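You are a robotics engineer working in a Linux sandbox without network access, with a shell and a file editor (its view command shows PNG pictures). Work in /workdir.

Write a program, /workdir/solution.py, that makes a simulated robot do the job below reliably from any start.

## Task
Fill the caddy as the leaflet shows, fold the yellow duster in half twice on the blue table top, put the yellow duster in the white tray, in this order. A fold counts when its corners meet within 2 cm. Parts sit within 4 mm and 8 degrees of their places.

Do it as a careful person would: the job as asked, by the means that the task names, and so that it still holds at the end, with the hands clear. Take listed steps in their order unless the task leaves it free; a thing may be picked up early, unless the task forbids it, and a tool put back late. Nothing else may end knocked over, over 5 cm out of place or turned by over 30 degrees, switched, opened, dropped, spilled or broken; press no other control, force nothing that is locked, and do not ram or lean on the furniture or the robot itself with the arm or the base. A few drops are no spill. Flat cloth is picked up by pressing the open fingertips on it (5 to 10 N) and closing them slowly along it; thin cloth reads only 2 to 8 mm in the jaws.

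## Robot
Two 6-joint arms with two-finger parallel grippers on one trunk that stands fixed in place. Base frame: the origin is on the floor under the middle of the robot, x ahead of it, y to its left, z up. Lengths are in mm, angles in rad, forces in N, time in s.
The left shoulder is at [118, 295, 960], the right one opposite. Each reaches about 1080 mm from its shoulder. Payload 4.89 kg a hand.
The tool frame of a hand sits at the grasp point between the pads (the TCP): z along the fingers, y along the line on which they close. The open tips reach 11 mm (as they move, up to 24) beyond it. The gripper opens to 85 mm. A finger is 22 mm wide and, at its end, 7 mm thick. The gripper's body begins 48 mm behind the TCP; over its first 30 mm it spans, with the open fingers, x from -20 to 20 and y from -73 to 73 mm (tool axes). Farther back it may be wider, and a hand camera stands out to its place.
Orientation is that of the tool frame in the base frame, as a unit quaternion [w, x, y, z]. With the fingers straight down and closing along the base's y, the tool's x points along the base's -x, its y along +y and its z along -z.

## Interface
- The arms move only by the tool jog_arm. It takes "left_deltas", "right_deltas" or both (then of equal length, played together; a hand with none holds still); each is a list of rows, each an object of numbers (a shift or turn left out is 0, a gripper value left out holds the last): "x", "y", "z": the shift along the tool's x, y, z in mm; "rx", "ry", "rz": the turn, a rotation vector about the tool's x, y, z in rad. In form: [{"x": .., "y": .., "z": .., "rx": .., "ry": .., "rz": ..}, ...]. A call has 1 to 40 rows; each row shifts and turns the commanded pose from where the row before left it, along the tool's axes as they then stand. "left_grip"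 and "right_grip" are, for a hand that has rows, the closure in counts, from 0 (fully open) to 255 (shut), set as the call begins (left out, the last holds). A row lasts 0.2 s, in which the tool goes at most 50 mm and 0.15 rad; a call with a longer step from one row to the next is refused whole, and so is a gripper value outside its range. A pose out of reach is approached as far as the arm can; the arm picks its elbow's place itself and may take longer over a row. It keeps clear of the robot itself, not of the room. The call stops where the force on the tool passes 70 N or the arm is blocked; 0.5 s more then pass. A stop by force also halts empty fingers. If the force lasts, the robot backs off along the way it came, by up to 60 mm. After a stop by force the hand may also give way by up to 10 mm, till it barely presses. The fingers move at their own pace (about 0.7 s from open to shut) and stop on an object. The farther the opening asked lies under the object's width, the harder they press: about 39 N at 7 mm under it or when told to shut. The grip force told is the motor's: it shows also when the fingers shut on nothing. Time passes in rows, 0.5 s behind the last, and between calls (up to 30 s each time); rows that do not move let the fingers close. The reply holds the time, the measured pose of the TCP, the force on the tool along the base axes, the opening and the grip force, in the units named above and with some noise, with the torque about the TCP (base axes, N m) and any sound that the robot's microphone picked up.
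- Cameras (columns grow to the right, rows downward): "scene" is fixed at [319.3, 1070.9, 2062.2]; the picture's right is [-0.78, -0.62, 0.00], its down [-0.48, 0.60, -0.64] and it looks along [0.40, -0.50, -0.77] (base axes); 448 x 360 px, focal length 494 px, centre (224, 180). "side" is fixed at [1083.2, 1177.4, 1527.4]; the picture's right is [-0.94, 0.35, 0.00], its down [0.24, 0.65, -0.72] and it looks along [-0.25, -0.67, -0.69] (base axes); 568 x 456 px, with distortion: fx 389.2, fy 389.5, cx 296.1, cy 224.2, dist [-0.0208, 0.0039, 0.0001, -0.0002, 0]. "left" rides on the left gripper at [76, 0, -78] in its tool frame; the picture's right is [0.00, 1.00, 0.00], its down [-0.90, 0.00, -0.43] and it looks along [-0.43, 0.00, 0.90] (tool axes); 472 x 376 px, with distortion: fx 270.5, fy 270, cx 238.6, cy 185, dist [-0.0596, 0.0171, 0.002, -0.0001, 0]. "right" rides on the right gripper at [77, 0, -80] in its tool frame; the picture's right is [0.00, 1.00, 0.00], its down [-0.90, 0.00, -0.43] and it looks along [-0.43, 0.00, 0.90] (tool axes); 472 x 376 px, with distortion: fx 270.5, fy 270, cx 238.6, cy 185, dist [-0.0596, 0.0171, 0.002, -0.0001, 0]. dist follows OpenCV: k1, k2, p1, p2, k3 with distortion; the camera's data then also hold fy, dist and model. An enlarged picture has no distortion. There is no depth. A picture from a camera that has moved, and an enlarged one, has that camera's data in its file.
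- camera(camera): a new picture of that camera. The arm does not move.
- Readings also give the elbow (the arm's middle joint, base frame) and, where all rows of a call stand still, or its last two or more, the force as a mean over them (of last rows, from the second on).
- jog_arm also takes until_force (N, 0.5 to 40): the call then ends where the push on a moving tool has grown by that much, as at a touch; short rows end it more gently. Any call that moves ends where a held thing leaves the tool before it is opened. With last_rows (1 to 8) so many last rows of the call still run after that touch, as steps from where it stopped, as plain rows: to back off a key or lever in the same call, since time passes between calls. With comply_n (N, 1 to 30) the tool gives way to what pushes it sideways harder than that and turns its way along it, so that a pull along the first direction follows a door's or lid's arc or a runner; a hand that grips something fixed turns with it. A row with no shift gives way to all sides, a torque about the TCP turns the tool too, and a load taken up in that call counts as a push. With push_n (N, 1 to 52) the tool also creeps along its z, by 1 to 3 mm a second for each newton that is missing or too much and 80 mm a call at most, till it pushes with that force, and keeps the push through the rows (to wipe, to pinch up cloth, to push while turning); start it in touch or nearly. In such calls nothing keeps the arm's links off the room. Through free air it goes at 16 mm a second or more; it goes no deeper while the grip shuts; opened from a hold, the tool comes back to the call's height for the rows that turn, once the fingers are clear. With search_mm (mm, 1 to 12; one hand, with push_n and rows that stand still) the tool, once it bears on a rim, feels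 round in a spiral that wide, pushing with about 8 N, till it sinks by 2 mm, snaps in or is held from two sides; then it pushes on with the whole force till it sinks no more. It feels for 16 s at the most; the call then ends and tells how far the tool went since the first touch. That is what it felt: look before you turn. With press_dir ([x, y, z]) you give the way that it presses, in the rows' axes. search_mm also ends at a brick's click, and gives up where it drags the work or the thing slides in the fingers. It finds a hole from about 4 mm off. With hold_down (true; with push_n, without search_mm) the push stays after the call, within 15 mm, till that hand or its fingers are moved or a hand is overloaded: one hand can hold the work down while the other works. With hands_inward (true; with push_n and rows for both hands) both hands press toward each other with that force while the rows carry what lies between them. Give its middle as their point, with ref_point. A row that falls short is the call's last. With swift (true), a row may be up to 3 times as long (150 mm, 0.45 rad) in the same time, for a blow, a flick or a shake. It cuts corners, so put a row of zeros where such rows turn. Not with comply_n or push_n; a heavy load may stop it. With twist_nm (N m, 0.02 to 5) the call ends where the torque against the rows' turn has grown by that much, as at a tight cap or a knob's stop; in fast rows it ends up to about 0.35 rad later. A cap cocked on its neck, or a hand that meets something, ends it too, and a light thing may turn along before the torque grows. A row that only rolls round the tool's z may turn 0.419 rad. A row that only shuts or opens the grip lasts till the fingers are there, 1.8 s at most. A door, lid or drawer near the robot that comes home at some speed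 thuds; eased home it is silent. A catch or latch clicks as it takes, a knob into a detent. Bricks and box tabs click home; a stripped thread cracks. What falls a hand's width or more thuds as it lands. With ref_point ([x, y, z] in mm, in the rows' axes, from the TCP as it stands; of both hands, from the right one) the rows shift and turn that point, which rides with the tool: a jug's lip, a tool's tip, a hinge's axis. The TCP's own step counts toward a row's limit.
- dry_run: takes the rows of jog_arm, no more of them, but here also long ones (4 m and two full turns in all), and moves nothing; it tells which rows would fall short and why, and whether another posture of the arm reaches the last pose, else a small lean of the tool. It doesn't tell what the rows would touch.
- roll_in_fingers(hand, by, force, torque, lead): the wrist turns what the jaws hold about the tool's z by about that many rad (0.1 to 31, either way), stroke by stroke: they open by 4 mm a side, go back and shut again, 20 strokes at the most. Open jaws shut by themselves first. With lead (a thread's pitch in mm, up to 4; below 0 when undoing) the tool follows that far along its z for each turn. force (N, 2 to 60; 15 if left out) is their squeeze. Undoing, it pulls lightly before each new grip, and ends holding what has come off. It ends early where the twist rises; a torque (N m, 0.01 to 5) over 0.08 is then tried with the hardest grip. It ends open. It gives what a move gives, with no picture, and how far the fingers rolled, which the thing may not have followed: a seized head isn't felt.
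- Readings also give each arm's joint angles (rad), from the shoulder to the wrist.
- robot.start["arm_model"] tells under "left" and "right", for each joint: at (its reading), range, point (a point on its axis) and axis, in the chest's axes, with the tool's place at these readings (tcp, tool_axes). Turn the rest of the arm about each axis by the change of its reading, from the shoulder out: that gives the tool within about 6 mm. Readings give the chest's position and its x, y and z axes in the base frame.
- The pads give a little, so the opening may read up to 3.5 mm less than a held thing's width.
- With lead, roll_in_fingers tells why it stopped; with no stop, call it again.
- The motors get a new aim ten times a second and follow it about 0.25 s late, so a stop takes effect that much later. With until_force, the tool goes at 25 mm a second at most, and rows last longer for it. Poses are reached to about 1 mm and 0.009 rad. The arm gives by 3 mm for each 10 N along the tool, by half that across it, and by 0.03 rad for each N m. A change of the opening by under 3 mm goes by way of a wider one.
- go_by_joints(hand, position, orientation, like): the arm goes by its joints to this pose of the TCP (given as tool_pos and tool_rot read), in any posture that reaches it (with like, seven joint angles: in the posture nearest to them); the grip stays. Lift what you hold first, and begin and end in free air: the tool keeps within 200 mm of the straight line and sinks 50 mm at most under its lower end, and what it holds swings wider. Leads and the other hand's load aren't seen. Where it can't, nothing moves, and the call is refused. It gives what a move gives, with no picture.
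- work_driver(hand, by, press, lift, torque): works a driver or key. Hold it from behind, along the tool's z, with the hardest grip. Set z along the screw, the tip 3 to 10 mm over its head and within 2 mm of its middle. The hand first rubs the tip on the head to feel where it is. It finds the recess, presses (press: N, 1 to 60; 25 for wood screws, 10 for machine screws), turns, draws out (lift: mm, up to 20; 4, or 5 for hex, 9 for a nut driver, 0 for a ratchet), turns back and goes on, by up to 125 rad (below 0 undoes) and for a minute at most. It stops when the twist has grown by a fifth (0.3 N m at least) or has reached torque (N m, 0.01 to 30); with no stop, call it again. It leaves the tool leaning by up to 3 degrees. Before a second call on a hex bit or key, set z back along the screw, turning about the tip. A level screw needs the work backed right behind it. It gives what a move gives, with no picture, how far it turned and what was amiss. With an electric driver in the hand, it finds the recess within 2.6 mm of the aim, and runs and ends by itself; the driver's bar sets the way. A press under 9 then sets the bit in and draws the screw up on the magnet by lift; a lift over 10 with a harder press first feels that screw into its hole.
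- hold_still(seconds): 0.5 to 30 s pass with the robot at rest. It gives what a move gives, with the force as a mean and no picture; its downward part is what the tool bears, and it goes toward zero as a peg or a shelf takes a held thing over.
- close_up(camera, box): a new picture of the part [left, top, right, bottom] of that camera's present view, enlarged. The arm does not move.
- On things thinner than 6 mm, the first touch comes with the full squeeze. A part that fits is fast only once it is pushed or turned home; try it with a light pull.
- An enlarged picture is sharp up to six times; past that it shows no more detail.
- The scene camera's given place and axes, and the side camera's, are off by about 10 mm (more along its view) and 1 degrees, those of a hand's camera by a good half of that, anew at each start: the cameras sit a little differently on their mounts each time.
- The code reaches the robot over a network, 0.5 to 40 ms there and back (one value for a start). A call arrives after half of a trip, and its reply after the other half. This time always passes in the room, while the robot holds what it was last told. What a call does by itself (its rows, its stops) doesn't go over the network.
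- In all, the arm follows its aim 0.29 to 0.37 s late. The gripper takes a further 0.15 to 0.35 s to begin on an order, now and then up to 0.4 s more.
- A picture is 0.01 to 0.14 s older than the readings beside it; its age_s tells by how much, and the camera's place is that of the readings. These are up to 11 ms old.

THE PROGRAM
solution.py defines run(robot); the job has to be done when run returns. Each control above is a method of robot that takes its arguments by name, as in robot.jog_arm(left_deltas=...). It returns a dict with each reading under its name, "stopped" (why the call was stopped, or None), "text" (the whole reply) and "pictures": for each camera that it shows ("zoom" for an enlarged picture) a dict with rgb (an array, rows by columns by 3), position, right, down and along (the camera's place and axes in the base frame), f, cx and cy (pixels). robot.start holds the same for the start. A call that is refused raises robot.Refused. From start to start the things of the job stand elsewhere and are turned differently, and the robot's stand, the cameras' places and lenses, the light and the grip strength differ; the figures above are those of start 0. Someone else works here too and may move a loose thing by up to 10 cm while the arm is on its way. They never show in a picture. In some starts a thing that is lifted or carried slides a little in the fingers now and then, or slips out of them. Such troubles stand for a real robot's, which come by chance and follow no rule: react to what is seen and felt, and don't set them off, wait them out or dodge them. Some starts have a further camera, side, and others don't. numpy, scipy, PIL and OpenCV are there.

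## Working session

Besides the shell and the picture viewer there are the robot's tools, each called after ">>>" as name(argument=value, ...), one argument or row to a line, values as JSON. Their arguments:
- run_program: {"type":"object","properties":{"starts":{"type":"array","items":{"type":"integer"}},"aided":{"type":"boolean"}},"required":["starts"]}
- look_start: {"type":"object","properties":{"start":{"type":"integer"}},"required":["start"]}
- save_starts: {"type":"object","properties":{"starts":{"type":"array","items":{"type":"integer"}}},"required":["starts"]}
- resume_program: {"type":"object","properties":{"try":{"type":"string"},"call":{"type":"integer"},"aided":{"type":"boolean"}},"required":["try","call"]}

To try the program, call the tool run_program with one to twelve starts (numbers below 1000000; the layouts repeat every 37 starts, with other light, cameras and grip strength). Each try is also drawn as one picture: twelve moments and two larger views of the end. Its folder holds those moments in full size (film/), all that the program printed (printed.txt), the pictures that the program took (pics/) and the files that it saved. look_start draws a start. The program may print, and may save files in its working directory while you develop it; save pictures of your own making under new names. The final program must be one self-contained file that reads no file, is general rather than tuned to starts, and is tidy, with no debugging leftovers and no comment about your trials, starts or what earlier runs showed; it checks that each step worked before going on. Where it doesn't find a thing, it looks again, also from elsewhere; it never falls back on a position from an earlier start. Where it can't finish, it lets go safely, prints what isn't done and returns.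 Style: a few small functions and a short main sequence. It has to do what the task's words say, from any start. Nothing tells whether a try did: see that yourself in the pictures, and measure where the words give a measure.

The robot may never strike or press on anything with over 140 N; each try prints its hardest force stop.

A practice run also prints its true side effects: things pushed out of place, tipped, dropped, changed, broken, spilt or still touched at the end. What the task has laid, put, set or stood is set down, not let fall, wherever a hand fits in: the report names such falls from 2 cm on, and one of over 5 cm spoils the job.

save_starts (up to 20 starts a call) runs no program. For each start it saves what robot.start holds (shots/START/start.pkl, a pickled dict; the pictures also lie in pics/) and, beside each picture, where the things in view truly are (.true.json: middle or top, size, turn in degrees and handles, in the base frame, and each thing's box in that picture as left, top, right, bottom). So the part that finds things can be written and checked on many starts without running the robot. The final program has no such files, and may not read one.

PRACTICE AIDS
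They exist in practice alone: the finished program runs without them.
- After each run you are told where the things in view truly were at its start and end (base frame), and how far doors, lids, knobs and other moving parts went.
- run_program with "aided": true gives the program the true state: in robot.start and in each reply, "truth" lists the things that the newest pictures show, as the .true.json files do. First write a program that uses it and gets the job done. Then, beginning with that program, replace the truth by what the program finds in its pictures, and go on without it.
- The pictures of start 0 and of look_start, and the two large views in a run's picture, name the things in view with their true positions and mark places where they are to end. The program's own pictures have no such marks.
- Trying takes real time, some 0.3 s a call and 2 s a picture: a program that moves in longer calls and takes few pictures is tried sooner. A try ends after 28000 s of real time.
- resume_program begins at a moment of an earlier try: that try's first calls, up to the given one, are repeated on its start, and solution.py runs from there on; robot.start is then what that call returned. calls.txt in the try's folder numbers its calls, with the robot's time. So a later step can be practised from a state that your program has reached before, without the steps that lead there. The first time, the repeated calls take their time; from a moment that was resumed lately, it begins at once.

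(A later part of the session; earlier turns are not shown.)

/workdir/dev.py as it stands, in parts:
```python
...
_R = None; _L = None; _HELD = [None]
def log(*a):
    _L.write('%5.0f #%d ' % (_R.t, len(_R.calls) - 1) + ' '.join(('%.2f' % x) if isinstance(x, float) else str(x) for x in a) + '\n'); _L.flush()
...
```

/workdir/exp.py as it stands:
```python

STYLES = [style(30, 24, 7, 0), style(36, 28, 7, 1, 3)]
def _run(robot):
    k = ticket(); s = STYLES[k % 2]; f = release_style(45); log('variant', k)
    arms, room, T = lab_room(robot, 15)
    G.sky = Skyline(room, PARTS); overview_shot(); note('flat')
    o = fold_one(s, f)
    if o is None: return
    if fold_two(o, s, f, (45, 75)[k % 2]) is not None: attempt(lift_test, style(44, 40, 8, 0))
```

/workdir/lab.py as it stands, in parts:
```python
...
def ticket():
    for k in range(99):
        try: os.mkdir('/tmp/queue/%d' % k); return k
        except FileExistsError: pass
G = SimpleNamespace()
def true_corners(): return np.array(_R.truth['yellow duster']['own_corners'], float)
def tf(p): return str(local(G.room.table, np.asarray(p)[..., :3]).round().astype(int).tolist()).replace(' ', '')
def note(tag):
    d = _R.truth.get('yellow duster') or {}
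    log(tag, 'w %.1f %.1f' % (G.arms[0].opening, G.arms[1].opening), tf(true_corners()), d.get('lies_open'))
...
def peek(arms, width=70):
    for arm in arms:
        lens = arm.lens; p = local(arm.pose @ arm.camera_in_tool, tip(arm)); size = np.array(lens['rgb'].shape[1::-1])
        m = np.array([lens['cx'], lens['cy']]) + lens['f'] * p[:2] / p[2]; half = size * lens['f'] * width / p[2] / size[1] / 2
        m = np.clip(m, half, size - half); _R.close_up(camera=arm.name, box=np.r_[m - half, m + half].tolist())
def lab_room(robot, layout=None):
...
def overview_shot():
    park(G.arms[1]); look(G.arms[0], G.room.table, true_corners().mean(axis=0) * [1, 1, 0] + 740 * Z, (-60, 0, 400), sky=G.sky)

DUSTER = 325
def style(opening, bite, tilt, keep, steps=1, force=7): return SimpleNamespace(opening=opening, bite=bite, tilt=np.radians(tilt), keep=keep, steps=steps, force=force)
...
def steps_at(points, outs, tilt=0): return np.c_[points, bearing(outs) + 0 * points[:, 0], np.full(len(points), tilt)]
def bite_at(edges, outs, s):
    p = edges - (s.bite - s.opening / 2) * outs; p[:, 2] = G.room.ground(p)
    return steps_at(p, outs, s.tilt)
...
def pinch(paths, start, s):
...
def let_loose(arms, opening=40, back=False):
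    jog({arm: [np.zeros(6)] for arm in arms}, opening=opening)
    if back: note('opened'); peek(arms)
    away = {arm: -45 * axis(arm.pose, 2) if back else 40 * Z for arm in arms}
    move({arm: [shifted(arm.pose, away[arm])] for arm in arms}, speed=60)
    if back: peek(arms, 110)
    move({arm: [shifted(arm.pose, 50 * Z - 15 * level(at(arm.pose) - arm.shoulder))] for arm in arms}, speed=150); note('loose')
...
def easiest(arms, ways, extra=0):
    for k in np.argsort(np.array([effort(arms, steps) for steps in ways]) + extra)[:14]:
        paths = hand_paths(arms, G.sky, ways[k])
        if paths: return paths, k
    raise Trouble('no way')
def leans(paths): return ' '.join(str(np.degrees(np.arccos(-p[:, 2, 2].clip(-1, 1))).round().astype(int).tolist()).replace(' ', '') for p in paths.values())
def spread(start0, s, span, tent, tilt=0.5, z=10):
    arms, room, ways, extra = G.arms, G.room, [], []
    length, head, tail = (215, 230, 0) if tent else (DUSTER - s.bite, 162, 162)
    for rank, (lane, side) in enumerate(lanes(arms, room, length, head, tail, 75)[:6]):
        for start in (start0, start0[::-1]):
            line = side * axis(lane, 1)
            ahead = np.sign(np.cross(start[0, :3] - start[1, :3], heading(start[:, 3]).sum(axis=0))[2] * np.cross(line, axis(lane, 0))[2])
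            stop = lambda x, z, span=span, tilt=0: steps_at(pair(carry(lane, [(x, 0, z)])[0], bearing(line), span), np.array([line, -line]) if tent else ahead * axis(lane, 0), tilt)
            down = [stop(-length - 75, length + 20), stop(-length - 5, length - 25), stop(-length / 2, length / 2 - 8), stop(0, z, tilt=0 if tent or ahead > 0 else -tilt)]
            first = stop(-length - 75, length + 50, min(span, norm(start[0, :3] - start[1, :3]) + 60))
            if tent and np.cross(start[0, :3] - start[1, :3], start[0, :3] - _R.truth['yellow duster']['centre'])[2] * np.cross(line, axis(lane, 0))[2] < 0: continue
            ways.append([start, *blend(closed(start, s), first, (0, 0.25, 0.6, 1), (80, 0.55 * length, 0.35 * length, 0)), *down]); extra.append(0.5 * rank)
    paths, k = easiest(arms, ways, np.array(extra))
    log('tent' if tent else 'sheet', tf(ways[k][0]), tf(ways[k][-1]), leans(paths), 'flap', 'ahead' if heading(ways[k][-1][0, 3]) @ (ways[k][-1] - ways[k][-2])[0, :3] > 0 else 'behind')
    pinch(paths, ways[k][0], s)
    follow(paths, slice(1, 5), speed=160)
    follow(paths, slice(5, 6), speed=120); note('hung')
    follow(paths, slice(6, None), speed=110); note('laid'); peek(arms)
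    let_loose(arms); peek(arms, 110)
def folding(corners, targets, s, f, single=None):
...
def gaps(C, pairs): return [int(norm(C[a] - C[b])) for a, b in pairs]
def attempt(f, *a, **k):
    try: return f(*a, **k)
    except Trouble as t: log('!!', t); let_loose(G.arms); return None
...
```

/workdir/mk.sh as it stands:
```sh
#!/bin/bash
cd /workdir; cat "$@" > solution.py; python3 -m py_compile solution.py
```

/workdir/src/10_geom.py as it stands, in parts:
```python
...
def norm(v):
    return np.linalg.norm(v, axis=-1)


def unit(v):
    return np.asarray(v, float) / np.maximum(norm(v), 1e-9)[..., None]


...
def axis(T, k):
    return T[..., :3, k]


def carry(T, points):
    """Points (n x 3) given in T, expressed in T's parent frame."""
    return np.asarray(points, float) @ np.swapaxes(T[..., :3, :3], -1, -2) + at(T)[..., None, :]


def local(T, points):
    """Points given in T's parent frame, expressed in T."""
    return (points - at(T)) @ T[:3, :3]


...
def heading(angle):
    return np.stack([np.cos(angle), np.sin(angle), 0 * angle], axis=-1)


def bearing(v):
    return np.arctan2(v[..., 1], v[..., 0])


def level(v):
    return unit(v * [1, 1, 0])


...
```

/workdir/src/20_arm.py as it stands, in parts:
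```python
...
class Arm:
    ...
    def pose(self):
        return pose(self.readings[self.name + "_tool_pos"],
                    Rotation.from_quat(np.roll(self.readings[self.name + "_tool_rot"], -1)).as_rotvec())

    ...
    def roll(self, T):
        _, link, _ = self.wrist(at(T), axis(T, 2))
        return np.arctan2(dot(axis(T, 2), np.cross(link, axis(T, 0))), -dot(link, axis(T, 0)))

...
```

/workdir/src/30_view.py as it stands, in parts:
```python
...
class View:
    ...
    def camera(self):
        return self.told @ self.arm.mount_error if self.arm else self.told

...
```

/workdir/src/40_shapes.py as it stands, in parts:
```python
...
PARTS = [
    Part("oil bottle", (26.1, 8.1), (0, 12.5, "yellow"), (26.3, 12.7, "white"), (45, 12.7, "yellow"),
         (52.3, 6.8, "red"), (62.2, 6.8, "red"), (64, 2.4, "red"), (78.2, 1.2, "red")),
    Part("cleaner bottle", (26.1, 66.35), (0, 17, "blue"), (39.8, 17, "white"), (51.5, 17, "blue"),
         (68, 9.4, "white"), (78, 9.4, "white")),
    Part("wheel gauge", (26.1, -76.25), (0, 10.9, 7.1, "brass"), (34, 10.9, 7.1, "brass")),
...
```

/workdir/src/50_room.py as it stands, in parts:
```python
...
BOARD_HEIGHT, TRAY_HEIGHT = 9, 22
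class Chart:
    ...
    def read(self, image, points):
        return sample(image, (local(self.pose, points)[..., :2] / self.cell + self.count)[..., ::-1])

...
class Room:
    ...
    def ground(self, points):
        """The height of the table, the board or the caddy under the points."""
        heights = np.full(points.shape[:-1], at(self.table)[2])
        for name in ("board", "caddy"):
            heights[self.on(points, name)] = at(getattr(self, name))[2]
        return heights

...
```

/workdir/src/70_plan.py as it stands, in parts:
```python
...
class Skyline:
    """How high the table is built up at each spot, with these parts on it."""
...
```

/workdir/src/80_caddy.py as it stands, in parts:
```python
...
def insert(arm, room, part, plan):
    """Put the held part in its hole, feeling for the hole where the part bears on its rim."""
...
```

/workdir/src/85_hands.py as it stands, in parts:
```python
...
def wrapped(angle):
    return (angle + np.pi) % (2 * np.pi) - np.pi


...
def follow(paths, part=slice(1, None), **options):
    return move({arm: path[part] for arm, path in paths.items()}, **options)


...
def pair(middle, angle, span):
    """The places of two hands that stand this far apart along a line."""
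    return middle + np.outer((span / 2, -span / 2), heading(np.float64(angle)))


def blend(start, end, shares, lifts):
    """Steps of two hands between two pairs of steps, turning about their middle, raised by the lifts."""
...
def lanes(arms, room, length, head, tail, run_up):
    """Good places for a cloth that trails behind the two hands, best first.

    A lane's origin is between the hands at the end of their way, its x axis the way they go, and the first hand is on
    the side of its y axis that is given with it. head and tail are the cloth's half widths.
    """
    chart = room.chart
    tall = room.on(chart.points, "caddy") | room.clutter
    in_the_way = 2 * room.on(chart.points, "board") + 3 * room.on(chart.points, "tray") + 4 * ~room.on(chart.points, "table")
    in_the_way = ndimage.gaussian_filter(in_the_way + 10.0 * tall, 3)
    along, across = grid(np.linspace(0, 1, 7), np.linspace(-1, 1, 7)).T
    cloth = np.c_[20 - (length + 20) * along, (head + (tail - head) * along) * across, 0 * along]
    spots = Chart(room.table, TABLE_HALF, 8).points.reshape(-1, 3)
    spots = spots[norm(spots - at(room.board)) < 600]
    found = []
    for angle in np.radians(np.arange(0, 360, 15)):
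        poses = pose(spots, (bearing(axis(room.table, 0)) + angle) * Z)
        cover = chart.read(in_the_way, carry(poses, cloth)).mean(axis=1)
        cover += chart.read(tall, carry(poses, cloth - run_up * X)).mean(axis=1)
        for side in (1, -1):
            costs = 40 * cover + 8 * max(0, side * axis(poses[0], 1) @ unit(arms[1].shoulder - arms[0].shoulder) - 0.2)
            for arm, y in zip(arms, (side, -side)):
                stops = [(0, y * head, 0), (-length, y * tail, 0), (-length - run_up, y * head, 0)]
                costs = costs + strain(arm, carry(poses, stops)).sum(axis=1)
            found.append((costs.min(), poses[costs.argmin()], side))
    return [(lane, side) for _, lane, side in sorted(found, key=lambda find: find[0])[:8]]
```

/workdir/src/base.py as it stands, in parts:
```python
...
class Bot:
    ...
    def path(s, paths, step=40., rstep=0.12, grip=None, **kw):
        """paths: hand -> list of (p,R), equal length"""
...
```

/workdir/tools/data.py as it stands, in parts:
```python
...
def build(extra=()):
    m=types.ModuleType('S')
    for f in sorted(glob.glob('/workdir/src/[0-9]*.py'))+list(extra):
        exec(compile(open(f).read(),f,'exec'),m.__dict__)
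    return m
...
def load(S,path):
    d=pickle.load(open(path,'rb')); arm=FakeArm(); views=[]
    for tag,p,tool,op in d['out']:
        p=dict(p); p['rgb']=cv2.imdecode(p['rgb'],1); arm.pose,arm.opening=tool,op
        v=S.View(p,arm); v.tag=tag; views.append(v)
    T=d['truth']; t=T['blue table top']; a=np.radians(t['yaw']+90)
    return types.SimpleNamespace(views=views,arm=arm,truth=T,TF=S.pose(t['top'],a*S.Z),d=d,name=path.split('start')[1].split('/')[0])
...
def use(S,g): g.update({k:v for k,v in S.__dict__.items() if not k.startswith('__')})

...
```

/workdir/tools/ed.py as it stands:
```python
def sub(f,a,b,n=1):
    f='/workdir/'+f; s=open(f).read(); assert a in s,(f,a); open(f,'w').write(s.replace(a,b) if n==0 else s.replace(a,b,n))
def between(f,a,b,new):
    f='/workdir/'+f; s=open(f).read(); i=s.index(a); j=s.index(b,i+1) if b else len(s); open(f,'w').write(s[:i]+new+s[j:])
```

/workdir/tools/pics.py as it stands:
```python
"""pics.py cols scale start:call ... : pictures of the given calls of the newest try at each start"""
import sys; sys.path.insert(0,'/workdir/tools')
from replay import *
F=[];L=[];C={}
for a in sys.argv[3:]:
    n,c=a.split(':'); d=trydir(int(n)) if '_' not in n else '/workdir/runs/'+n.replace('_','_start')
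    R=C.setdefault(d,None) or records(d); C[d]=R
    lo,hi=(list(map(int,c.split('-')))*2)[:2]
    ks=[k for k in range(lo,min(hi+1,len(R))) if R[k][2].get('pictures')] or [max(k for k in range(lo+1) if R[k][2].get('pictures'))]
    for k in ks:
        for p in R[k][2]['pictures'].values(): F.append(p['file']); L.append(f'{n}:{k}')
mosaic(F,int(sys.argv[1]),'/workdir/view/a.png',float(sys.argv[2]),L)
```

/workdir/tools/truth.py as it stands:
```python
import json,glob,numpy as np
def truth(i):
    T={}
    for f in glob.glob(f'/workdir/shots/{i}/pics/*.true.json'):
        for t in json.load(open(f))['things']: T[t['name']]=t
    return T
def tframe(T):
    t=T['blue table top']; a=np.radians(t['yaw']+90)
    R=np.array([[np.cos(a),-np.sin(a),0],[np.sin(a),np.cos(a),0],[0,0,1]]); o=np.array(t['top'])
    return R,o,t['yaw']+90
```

View /workdir/view/a.png

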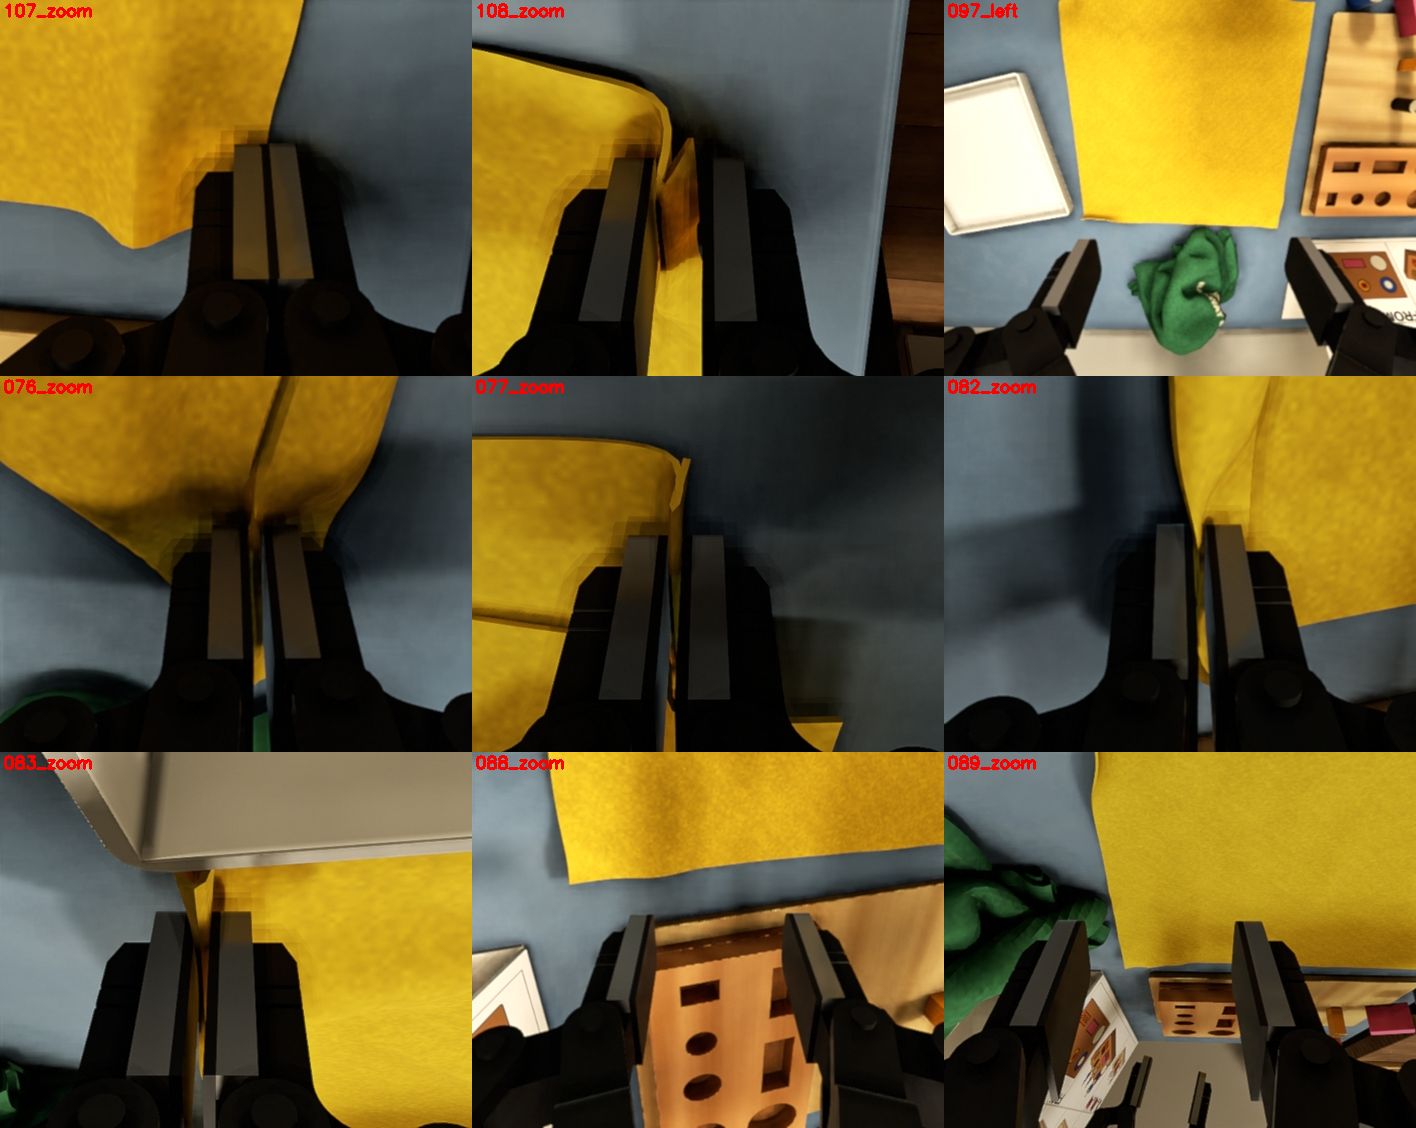

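```bash
cd /workdir; cat /tmp/t.py; for d in runs/021_start{15,52,89,20,57,94,22,59,96,17,54,91}; do echo $d; grep -E "tent|sheet|state|fold|FOLD|!!" $d/log.txt | cut -c1-210 | head -7; done 2>/dev/null | head -90
```

```text
# offline check of the planners
import sys,time; sys.path.insert(0,'/workdir/tools')
from data import *
from truth import truth
S=build(['/workdir/dev.py','/workdir/lab.py']); use(S,globals())
S.log=lambda *a: sys.stdout.write(' '.join(map(str,a))+'\n'); S.park=lambda a:None
for name in ('pinch','follow','peek','let_loose','note','overview_shot'): setattr(S,name,lambda *a,**k:None)
_st=S.stance
def st2(arms,sky,steps,flips,pin):
    r=_st(arms,sky,steps,flips,pin)
    if r is None: S.log("  fail",S.tf(steps),np.degrees(steps[:,3]).round(),[len(S.hand_options(a,sky,s,f,pin)[1]) for a,s,f in zip(arms,steps,flips)])
    return r
S.stance=st2
for lay in (22,20,17):
    st=pickle.load(open(f'shots/{lay}/start.pkl','rb')); T=truth(lay); T.setdefault('white tray',dict(centre=[880,-150,751],yaw=10))
    rb=types.SimpleNamespace(start=st,truth=T,camera=lambda **k:None); S._R=rb
    arms,room,T=S.lab_room(rb)
    for p in S.PARTS: p.pose=None
    S.G.sky=S.Skyline(room,S.PARTS); s=S.style(40,32,6,1,4); f=S.release_style(45); t=time.time()
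    S.flatten(s,1); d=T['yellow duster']
    d.update(own_corners=carry(room.table,[(-272,-135,1),(44,-128,20),(-273,-139,3),(-224,149,1)]),lies_open=0.5,centre=carry(room.table,[(-160,-40,0)])[0]); S.flatten(s,1)
    d.update(own_corners=carry(room.table,[(-290,-175,1),(35,-175,1),(35,150,1),(-290,150,1)]),lies_open=0.85,centre=carry(room.table,[(-128,-12,0)])[0]); S.flatten(s,1); o=S.fold_one(s,f)
    C=d['own_corners']; C[o[0]]=C[o[3]]; C[o[1]]=C[o[2]]; S.fold_two(o,s,f,45); S.lift_test(s); sys.stdout.write('%.1f\n'%(time.time()-t))
runs/021_start15
   39 #21 tent [[-215,20,0],[-86,-89,0]] [[29,37,10],[-253,-245,10]] [0,0,0,0,0,0,0,0,0] [8,15,8,0,8,0,0,0,0] flap behind
   86 #46 state w 85.1 40.1 [[-274,29,2],[-244,-262,12],[-225,41,4],[46,54,1]] 0.51
   86 #46 sheet [[23,34,0],[-249,13,0]] [[16,98,10],[16,-178,10]] [8,0,0,0,0,0,0,0,14] [8,15,0,0,0,0,0,0,30] flap behind
    overview_shot(); note('state')
runs/021_start52
   40 #21 tent [[-215,20,0],[-86,-89,0]] [[29,37,10],[-253,-245,10]] [0,0,0,0,0,0,0,0,0] [8,15,8,0,8,0,0,0,0] flap behind
   90 #48 state w 85.1 40.8 [[-277,25,2],[-248,-266,10],[-235,39,4],[44,49,1]] 0.50
   90 #48 sheet [[21,29,0],[-252,9,0]] [[16,98,10],[16,-178,10]] [0,0,0,0,0,0,0,0,14] [0,15,0,0,0,0,0,0,30] flap behind
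    overview_shot(); note('state')
runs/021_start89
   42 #21 tent [[-215,20,0],[-86,-89,0]] [[29,37,10],[-253,-245,10]] [0,0,0,0,0,0,0,0,0] [8,15,8,0,8,0,0,0,0] flap behind
   94 #46 state w 85.2 40.0 [[-258,32,2],[-245,-263,11],[-222,38,4],[39,47,1]] 0.48
   94 #46 sheet [[16,28,0],[-233,15,0]] [[16,98,10],[16,-178,10]] [0,0,0,0,0,0,0,0,14] [8,15,0,0,0,0,0,0,30] flap behind
    overview_shot(); note('state')
runs/021_start20
   46 #21 tent [[-215,20,0],[-86,-89,0]] [[21,21,10],[-261,-261,10]] [0,0,0,0,0,0,0,0,0] [23,23,15,0,8,0,0,0,0] flap behind
    overview_shot(); note('state')
runs/021_start57
   47 #21 tent [[-215,20,0],[-86,-89,0]] [[21,21,10],[-261,-261,10]] [0,0,0,0,0,0,0,0,0] [23,23,15,0,8,0,0,0,0] flap behind
    overview_shot(); note('state')
runs/021_start94
   45 #21 tent [[-215,20,0],[-86,-89,0]] [[21,21,10],[-261,-261,10]] [0,0,0,0,0,0,0,0,0] [23,23,15,0,8,0,0,0,0] flap behind
    overview_shot(); note('state')
runs/021_start22
runs/021_start59
runs/021_start96
runs/021_start17
   51 #21 tent [[-87,-90,0],[-216,19,0]] [[21,101,10],[-261,-181,10]] [15,0,8,8,0,15,15,0,0] [15,15,8,8,17,15,17,21,27] flap ahead
  108 #48 state w 85.3 40.3 [[-211,63,3],[8,103,7],[-223,39,1],[-262,-171,1]] 0.32
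  108 #48 sheet [[-239,-151,0],[-199,36,0]] [[27,-200,10],[-250,-200,10]] [30,8,0,0,0,0,0,0,0] [23,15,15,15,15,15,8,8,17] flap ahead
  147 #61 !! a move stopped in row 3 (left hand): the held thing left the tool; the commanded pose is now the measured one
    overview_shot(); note('state')
runs/021_start54
   51 #21 tent [[-87,-90,0],[-216,19,0]] [[21,101,10],[-261,-181,10]] [15,0,8,8,0,15,15,0,0] [15,15,8,8,17,15,17,21,27] flap ahead
   66 #23 !! a move fell short
   83 #30 state w 85.2 40.1 [[-115,-30,1],[-71,-98,23],[-240,-59,1],[-227,33,1]] 0.23
   83 #30 tent [[-87,-90,0],[-216,19,0]] [[21,101,10],[-261,-181,10]] [15,0,8,8,0,15,15,0,0] [15,15,8,8,17,15,17,21,27] flap ahead
   98 #32 !! a move fell short
    overview_shot(); note('state')
runs/021_start91
   52 #21 tent [[-87,-90,0],[-216,19,0]] [[21,101,10],[-261,-181,10]] [15,0,8,8,0,15,15,0,0] [15,15,8,8,17,15,17,21,27] flap ahead
  111 #48 state w 84.8 40.5 [[-167,44,10],[24,120,16],[-187,16,1],[-276,-194,1]] 0.31
  111 #48 sheet [[-250,-180,0],[-161,15,0]] [[27,-200,10],[-250,-200,10]] [15,0,0,0,0,0,0,0,0] [23,30,30,17,15,15,8,8,17] flap ahead
  145 #62 !! missed
  165 #69 state w 84.8 40.1 [[-168,50,6],[22,118,15],[-186,25,1],[-267,-203,3]] 0.30
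  165 #69 sheet [[-241,-187,0],[-160,21,0]] [[27,-200,10],[-250,-200,10]] [8,0,0,0,0,0,0,0,0] [23,30,21,17,15,15,8,8,17] flap ahead
  226 #96 state w 85.3 39.5 [[-231,-190,1],[-250,118,1],[5,-9,1],[-5,-234,16]] 0.83
```

```bash
cd /workdir
python3 - <<'E'
import sys; sys.path.insert(0,'tools')
from ed import sub
import re
s=open('src/85_hands.py').read()
s=s.replace("unit(arms[1].shoulder - arms[0].shoulder) - 0.2)","unit(arms[-1].shoulder - arms[0].shoulder) - 0.2)")
open('src/85_hands.py','w').write(s)
s=open('lab.py').read()
s+='''
def lay_ways(start, span, length, lane, side, tilt, z, signs=None):
    line = side * axis(lane, 1); n = len(start)
    if signs is None: signs = [np.sign(np.cross(start[0, :3] - start[1, :3], heading(start[:, 3]).sum(axis=0))[2] * np.cross(line, axis(lane, 0))[2])] if n == 2 else (1, -1)
    for ahead in signs:
        stop = lambda x, z, tilt=0: steps_at(pair(carry(lane, [(x, 0, z)])[0], bearing(line), span)[:n], ahead * axis(lane, 0), ahead * tilt)
        down = [stop(-length - 75, length + 20), stop(-length - 5, length - 25, tilt / 3), stop(-length / 2, length / 2 - 8, tilt * 0.7), stop(0, z, tilt)]
        first = stop(-length - 75, length + 40)
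        yield [start, *blend(start, first, (0, 0.1, 0.6, 1), (60, length + 10, 0.4 * (length + 40), 0)), *down]
def lay(arms, starts, s, span, length, lanes_, tilt=0.6, z=12, release=22):
    ways, extra = [], []
    for rank, (lane, side) in enumerate(lanes_):
        for start in starts:
            for way in lay_ways(start, span, length, lane, side, tilt, z):
                ways.append(way); extra.append(0.5 * rank + 0.3 * abs(wrapped(way[-1][0, 3] - start[0, 3])))
    paths, k = easiest(arms, ways, np.array(extra)); log('lay', tf(ways[k][0]), tf(ways[k][-1]), leans(paths))
    pinch(paths, ways[k][0], s)
    follow(paths, slice(1, 6), speed=130); note('hung'); _R.camera(camera='scene'); peek(arms, 200)
    follow(paths, slice(6, None), speed=100); note('laid'); peek(arms)
    let_loose(arms, release, back=True); overview_shot(); return k
def inner(points, line):
    p = np.array(points); p[:, 2] = G.room.ground(p); return steps_at(p, np.cross(Z, line))
def tent_one(s, inset=22, **k):
    C = true_corners(); starts = []; orders = [np.roll(np.arange(4), -j) for j in range(4)]
    for o in orders:
        a, b = (C[o[0]] + C[o[1]]) / 2, (C[o[2]] + C[o[3]]) / 2; line = level(b - a); starts.append(inner([a + inset * line, b - inset * line], line))
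    attempt(lay, G.arms, starts, s, DUSTER - 2 * inset - 4, 155, lanes(G.arms, G.room, 155, 162, 162, 75)[:4], **k)
    C = true_corners(); o = min(orders, key=lambda o: norm(C[o[0]] - C[o[1]]) + norm(C[o[2]] - C[o[3]])); log('FOLD1', gaps(C, [o[:2], o[2:]])); return o
def tent_two(o, s, inset=81, **k):
    C = true_corners(); a, b = (C[o[0]] + C[o[1]]) / 2, (C[o[2]] + C[o[3]]) / 2; mid = np.array(_R.truth['yellow duster']['centre'], float)
    line = np.cross(Z, level(b - a)); line *= np.sign(line @ (mid - a))
    attempt(lay, G.arms[:1], [inner([(a + b) / 2 + inset * line], line)], s, 0, 155, lanes(G.arms[:1], G.room, 155, 81, 81, 75)[:4], **k)
    C = true_corners(); log('FOLD2', int(norm(C[:, None] - C).max()))
def tray_lay(s, **k):
    C = true_corners(); mid = np.array(_R.truth['yellow duster']['centre'], float); arm = G.arms[0]
    out = -axis(G.last, 1) * np.sign(axis(G.last, 1) @ (C.mean(axis=0) - mid)); out = level(out)
    edge = mid + out * (160 - (mid - C.mean(axis=0)) @ out)
    lanes_ = [(G.room.tray @ pose((4 - TRAY_HEIGHT) * Z, j * np.pi / 2 * Z) @ pose(60 * X), 1) for j in range(4)]
    attempt(lay, [arm], [bite_at(edge[None], out, s)], s, 0, 145, lanes_, **k)
    C = true_corners(); log('TRAY', int(norm(C[:, None] - C).max()), local(G.room.tray, C).round().tolist())
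'''
s=s.replace("note('laid'); peek(arms)\n    let_loose(arms, release","note('laid'); peek(arms); G.last = arms[0].pose\n    let_loose(arms, release")
open('lab.py','w').write(s)
open('exp.py','w').write('''
def _run(robot):
    k = ticket(); s = style(40, 0, 0, 0); log('variant', k)
    arms, room, T = lab_room(robot, 15)
    G.sky = Skyline(room, PARTS); note('flat')
    o = tent_one(s)
    tent_two(o, s)
''')
E
cat > /tmp/t2.py <<'E'
import sys,time; sys.path.insert(0,'/workdir/tools')
from data import *
from truth import truth
S=build(['/workdir/dev.py','/workdir/lab.py']); use(S,globals())
S.log=lambda *a: sys.stdout.write(' '.join(map(str,a))+'\n'); S.park=lambda a:None
for name in ('pinch','follow','peek','let_loose','note','overview_shot'): setattr(S,name,lambda *a,**k:None)
for lay in (15,22,20,17):
    st=pickle.load(open(f'shots/{lay}/start.pkl','rb')); T=truth(lay); T.setdefault('white tray',dict(centre=[880,-150,751],yaw=10))
    rb=types.SimpleNamespace(start=st,truth=T,camera=lambda **k:None); S._R=rb
    arms,room,T=S.lab_room(rb)
    for p in S.PARTS: p.pose=None
    S.G.sky=S.Skyline(room,S.PARTS); s=S.style(40,0,0,0); t=time.time(); d=T['yellow duster']
    d.update(own_corners=carry(room.table,[(-290,-175,1),(35,-175,1),(35,150,1),(-290,150,1)]),lies_open=0.85,centre=carry(room.table,[(-128,-12,0)])[0]); o=S.tent_one(s)
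    d.update(own_corners=carry(room.table,[(-290,-100,1),(-290,-100,1),(35,-100,1),(35,-100,1)]),centre=carry(room.table,[(-128,-20,0)])[0]); S.tent_two([0,1,2,3],s)
    d.update(own_corners=carry(room.table,[(-200,-100,1)]*4),centre=carry(room.table,[(-120,-20,0)])[0]); S.tray_lay(S.style(44,40,5,0)); sys.stdout.write('%.1f\n'%(time.time()-t))
E
python3 /tmp/t2.py
```

```text
layout 15
lay [[-128,128,0],[-128,-153,0]] [[-104,98,12],[-104,-178,12]] [0,0,0,0,0,0,11,24,34] [0,0,0,0,0,0,11,24,24]
FOLD1 [325, 325]
lay [[-128,-19,0]] [[-96,-96,12]] [0,0,0,0,0,0,11,24,19]
FOLD2 325
lay [[-120,42,0]] [[-55,-407,16]] [5,5,5,2,0,0,11,17,23]
TRAY 0 [[-268.0, -90.0, -21.0], [-268.0, -90.0, -21.0], [-268.0, -90.0, -21.0], [-268.0, -90.0, -21.0]]
4.0
layout 22
lay [[-128,128,0],[-128,-153,0]] [[-44,70,12],[-116,-198,12]] [0,0,0,0,0,0,11,9,4] [8,8,15,0,0,0,11,9,29]
FOLD1 [325, 325]
lay [[-128,-19,0]] [[-96,-120,12]] [0,0,0,0,0,0,11,28,9]
FOLD2 325
!! no way
TRAY 0 [[-278.0, -112.0, -21.0], [-278.0, -112.0, -21.0], [-278.0, -112.0, -21.0], [-278.0, -112.0, -21.0]]
4.3
layout 20
lay [[13,-12,0],[-268,-12,0]] [[34,18,12],[-162,-178,12]] [15,8,8,0,0,0,11,9,16] [15,15,15,0,0,0,11,24,34]
FOLD1 [325, 325]
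lay [[-128,-19,0]] [[-96,-48,12]] [0,0,0,0,0,0,11,24,19]
FOLD2 325
lay [[-120,42,0]] [[-105,-383,16]] [5,5,5,2,15,15,19,28,24]
TRAY 0 [[-142.0, -220.0, -21.0], [-142.0, -220.0, -21.0], [-142.0, -220.0, -21.0], [-142.0, -220.0, -21.0]]
3.9
layout 17
lay [[13,-13,0],[-268,-12,0]] [[27,-64,12],[-250,-64,12]] [0,0,0,0,0,0,11,24,34] [0,0,8,8,8,8,14,25,37]
FOLD1 [325, 325]
lay [[-127,-19,0]] [[-96,-120,12]] [0,0,0,0,0,0,11,24,34]
FOLD2 325
lay [[-120,-20,0]] [[-140,-434,16]] [5,5,5,2,0,0,11,24,19]
TRAY 0 [[-278.0, -25.0, -21.0], [-278.0, -25.0, -21.0], [-278.0, -25.0, -21.0], [-278.0, -25.0, -21.0]]
3.4
```

```bash
cd /workdir; rm -rf /tmp/queue; mkdir /tmp/queue; chmod 777 /tmp/queue; ./mk.sh src/[0-9]*.py dev.py lab.py exp.py
```

```text
(no output)
```

>>> resume_program(
  try="021_start52",
  call=70,
  aided=true,
)

```text
start 52: the program ran to its end; ended at 161 s after 16 calls; force stops 0; side effects: duster is still touched; picture: runs/025_start52/film.png
truly, at the start (base frame, mm): cleaner bottle middle [593.0, 442.0, 779.0], turned -50.0 degrees; oil bottle middle [611.0, 381.0, 779.0], turned -110.0 degrees; graphite tube middle [730.0, 525.0, 794.0], turned -90.0 degrees; wheel gauge middle [678.0, 523.0, 766.0], turned 179.0 degrees; grease pot middle [706.0, 424.0, 766.0], turned 86.0 degrees; abrasive block middle [617.0, 504.0, 765.0], turned -155.0 degrees; wheel brush middle [604.0, 748.0, 758.0], turned -70.0 degrees; yellow duster middle [723.0, 195.0, 758.0], its own corners [[765.0, 220.0, 741.0], [810.0, 153.0, 763.0], [641.0, 191.0, 741.0], [654.0, 284.0, 741.0]], 23% lying open; blue table top top [880.0, 250.0, 740.0], turned -90.0 degrees; white tray inside top [815.0, -98.0, 744.0], turned -80.0 degrees; white tray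 middle [815.0, -98.0, 751.0], turned -80.0 degrees
truly, at the end (base frame, mm): cleaner bottle middle [593.0, 442.0, 779.0], turned -50.0 degrees; oil bottle middle [750.0, 680.0, 779.0], turned -110.0 degrees; graphite tube middle [730.0, 525.0, 794.0], turned -90.0 degrees; wheel gauge middle [678.0, 523.0, 766.0], turned 179.0 degrees; grease pot middle [690.0, 680.0, 757.0], turned 86.0 degrees; abrasive block middle [617.0, 504.0, 765.0], turned -155.0 degrees; wheel brush middle [604.0, 748.0, 758.0], turned -70.0 degrees; yellow duster middle [544.0, 210.0, 834.0], its own corners [[556.0, 43.0, 761.0], [549.0, 55.0, 764.0], [540.0, 378.0, 759.0], [568.0, 371.0, 763.0]], 11% lying open; blue table top top [880.0, 250.0, 740.0], turned -90.0 degrees; small parts board middle [765.0, 520.0, 744.0], turned -90.0 degrees; white tray middle [815.0, -98.0, 751.0], turned -80.0 degrees; track care caddy middle [848.0, 520.0, 760.0], turned -90.0 degrees
```

```bash
cd /workdir; cat runs/025_start52/log.txt; python3 tools/pics.py 3 1.0 025_52:1-20
```

```text
  132 #0 variant 0
  132 #1 layout 15
  132 #1 flat w 40.9 40.6 [[35,-205,18],[-284,-193,1],[-277,136,1],[57,122,11]] 0.99
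  132 #1 lay [[-111,107,0],[-124,-177,0]] [[-104,98,12],[-104,-178,12]] [0,0,0,0,0,0,11,24,34] [0,0,0,0,0,0,11,24,24]
  156 #11   weak [(2.9, 4.5)] [(2.9, 4.6)]
  156 #11 pinched w 2.5 2.9 [[23,-208,17],[-268,-191,1],[-261,139,1],[40,125,12]] 0.91
  161 #14 hung w 2.5 2.9 [[-316,-207,22],[-322,-195,24],[-330,128,19],[-306,122,25]] 0.11
  161 #16 )
                ~^^^^^^^^^
  File "solution.py", line 1611, in lay
    follow(paths, slice(1, 6), speed=130); note('hung'); _R.camera(camera='scene'); peek(arms, 200)
                                                                                    ~~~~^^^^^^^^^^^
  File "solution.py", line 1446, in peek
    m = np.clip(m, half, size - half); _R.close_up(camera=arm.name, box=np.r_[m - half, m + half].tolist())
                                       ~~~~~~~~~~~^^^^^^^^^^^^^^^^^^^^^^^^^^^^^^^^^^^^^^^^^^^^^^^^^^^^^^^^^
  File "solution.py", line 1380, in call
    try: r = getattr(s.robot, name)(**k)
             ~~~~~~~~~~~~~~~~~~~~~~^^^^^
           ~~~~~~~~~~~~^^
Refused: -63.60172756675422 is not a number from 0 to 472

  161 #16 end, cpu 3.75
```

View /workdir/view/a.png

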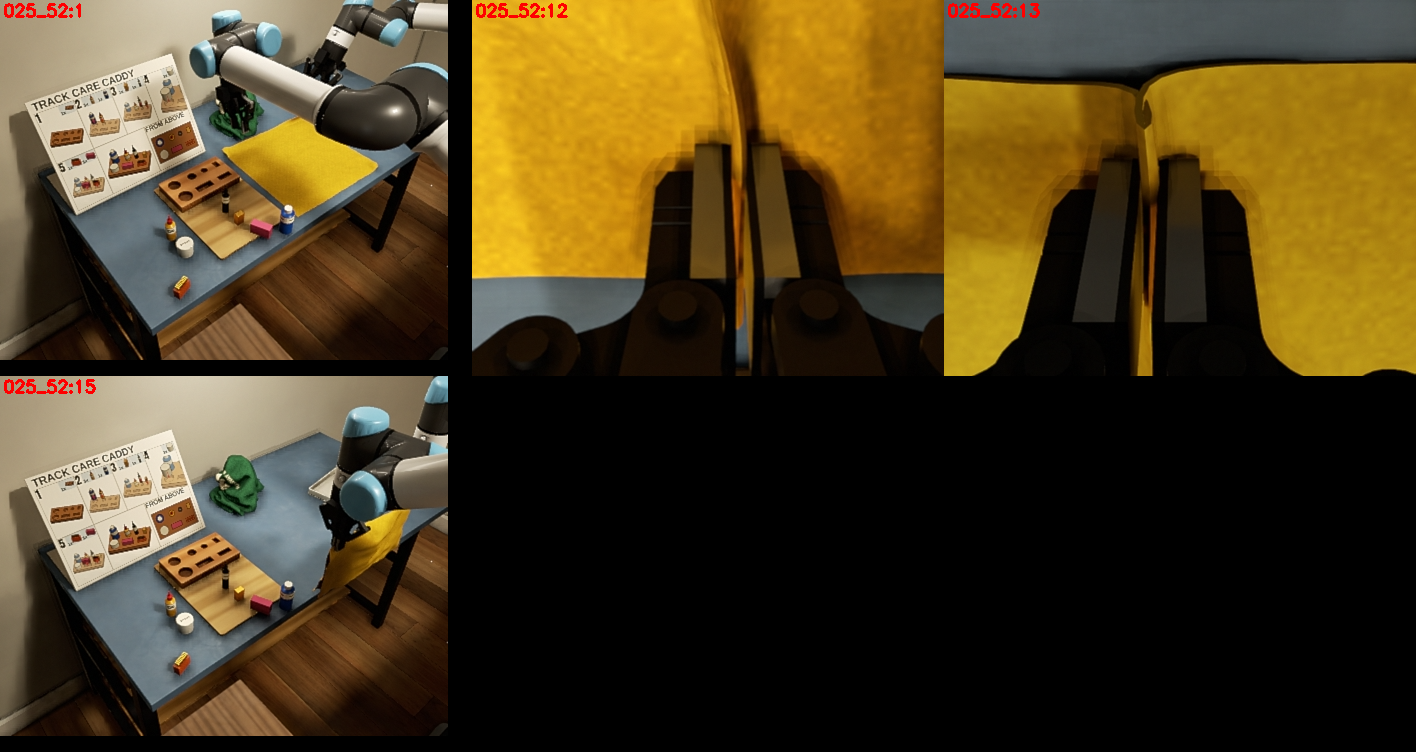

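```bash
cd /workdir; sed -i 's|half = size \* lens\[.f.\] \* width / p\[2\] / size\[1\] / 2|half = size * min(0.999, lens["f"] * width / p[2] / size[1]) / 2|' lab.py; grep -n "half = size" lab.py | cut -c1-60; rm -rf /tmp/queue; mkdir /tmp/queue; chmod 777 /tmp/queue; ./mk.sh src/[0-9]*.py dev.py lab.py exp.py
```

```text
18:        m = np.array([lens['cx'], lens['cy']]) + lens['f'
```

>>> resume_program(
  try="021_start52",
  call=70,
  aided=true,
)

```text
start 52: the program ran to its end; ended at 213 s after 52 calls; force stops 0; side effects: none; picture: runs/026_start52/film.png
truly, at the start (base frame, mm): cleaner bottle middle [593.0, 442.0, 779.0], turned -50.0 degrees; oil bottle middle [611.0, 381.0, 779.0], turned -110.0 degrees; graphite tube middle [730.0, 525.0, 794.0], turned -90.0 degrees; wheel gauge middle [678.0, 523.0, 766.0], turned 179.0 degrees; grease pot middle [706.0, 424.0, 766.0], turned 86.0 degrees; abrasive block middle [617.0, 504.0, 765.0], turned -155.0 degrees; wheel brush middle [604.0, 748.0, 758.0], turned -70.0 degrees; yellow duster middle [723.0, 195.0, 758.0], its own corners [[765.0, 220.0, 741.0], [810.0, 153.0, 763.0], [641.0, 191.0, 741.0], [654.0, 284.0, 741.0]], 23% lying open; blue table top top [880.0, 250.0, 740.0], turned -90.0 degrees; white tray inside top [815.0, -98.0, 744.0], turned -80.0 degrees; white tray middle [815.0, -98.0, 751.0], turned -80.0 degrees
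truly, at the end (base frame, mm): cleaner bottle middle [593.0, 442.0, 779.0], turned -50.0 degrees; oil bottle middle [750.0, 680.0, 779.0], turned -110.0 degrees; graphite tube middle [730.0, 525.0, 794.0], turned -90.0 degrees; wheel gauge middle [678.0, 523.0, 766.0], turned 179.0 degrees; grease pot middle [690.0, 680.0, 757.0], turned 86.0 degrees; abrasive block middle [617.0, 504.0, 765.0], turned -155.0 degrees; wheel brush middle [604.0, 748.0, 758.0], turned -70.0 degrees; yellow duster middle [714.0, 161.0, 745.0], its own corners [[637.0, 229.0, 757.0], [641.0, 227.0, 757.0], [631.0, 245.0, 741.0], [618.0, 220.0, 765.0]], 28% lying open; blue table top top [880.0, 250.0, 740.0], turned -90.0 degrees; white tray inside top [815.0, -98.0, 744.0], turned -80.0 degrees; small parts board middle [765.0, 520.0, 744.0], turned -90.0 degrees
```

```bash
cd /workdir; cat runs/026_start52/log.txt; python3 tools/pics.py 5 0.6 026_52:14-90
```

```text
  132 #0 variant 0
  132 #1 layout 15
  132 #1 flat w 40.9 40.6 [[35,-205,18],[-284,-193,1],[-277,136,1],[57,122,11]] 0.99
  132 #1 lay [[-111,107,0],[-124,-177,0]] [[-104,98,12],[-104,-178,12]] [0,0,0,0,0,0,11,24,34] [0,0,0,0,0,0,11,24,24]
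  156 #11   weak [(2.3, 11.4), (2.8, 4.8)] [(2.3, 11.3), (2.8, 5.6)]
  156 #11 pinched w 2.3 2.8 [[21,-208,17],[-268,-192,1],[-261,139,1],[40,124,12]] 0.90
  160 #14 hung w 2.3 2.8 [[-317,-208,23],[-323,-197,25],[-333,126,17],[-304,121,24]] 0.11
  165 #18 laid w 2.3 2.3 [[-248,-214,1],[-250,-209,1],[-258,123,1],[-214,83,1]] 0.49
  166 #21 opened w 22.2 21.8 [[-249,-214,1],[-251,-209,1],[-258,123,1],[-215,83,1]] 0.50
  170 #27 loose w 22.2 21.8 [[-249,-214,1],[-251,-209,1],[-258,123,1],[-215,83,1]] 0.50
  180 #31 FOLD1 [5, 58]
  180 #31 lay [[-162,-58,0]] [[-96,-96,12]] [0,0,0,0,0,0,11,24,19]
  193 #37 pinched w 3.8 21.8 [[-247,-201,1],[-249,-196,1],[-258,108,1],[-214,69,1]] 0.46
  198 #39 hung w 3.8 21.8 [[-335,-37,19],[-354,-37,31],[-323,-22,0],[-329,-59,6]] 0.08
  202 #42 laid w 3.8 21.8 [[-242,-21,17],[-239,-23,18],[-249,-5,1],[-261,-30,25]] 0.27
  203 #44 opened w 22.1 21.8 [[-243,-21,17],[-239,-23,17],[-249,-5,1],[-262,-30,25]] 0.28
  206 #48 loose w 22.1 21.8 [[-243,-21,17],[-239,-23,17],[-249,-5,1],[-262,-30,25]] 0.28
  213 #52 FOLD2 37
  213 #52 end, cpu 6.63
```

View /workdir/view/a.png

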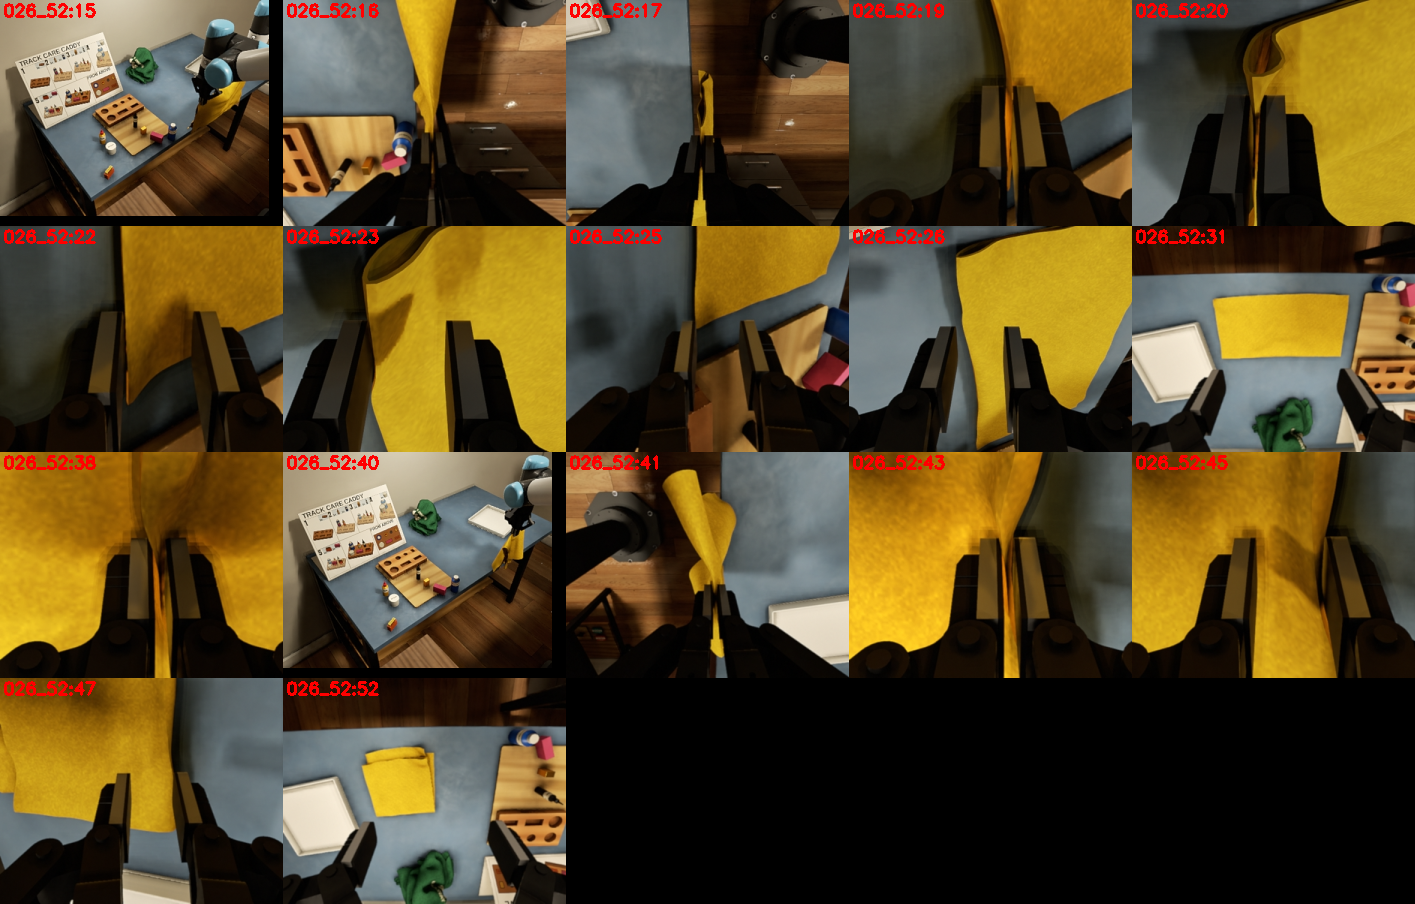

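```bash
cd /workdir
python3 tools/pics.py 3 1.0 026_52:31 026_52:52 026_52:16 026_52:41 026_52:47 026_52:20
```

```text
(no output)
```

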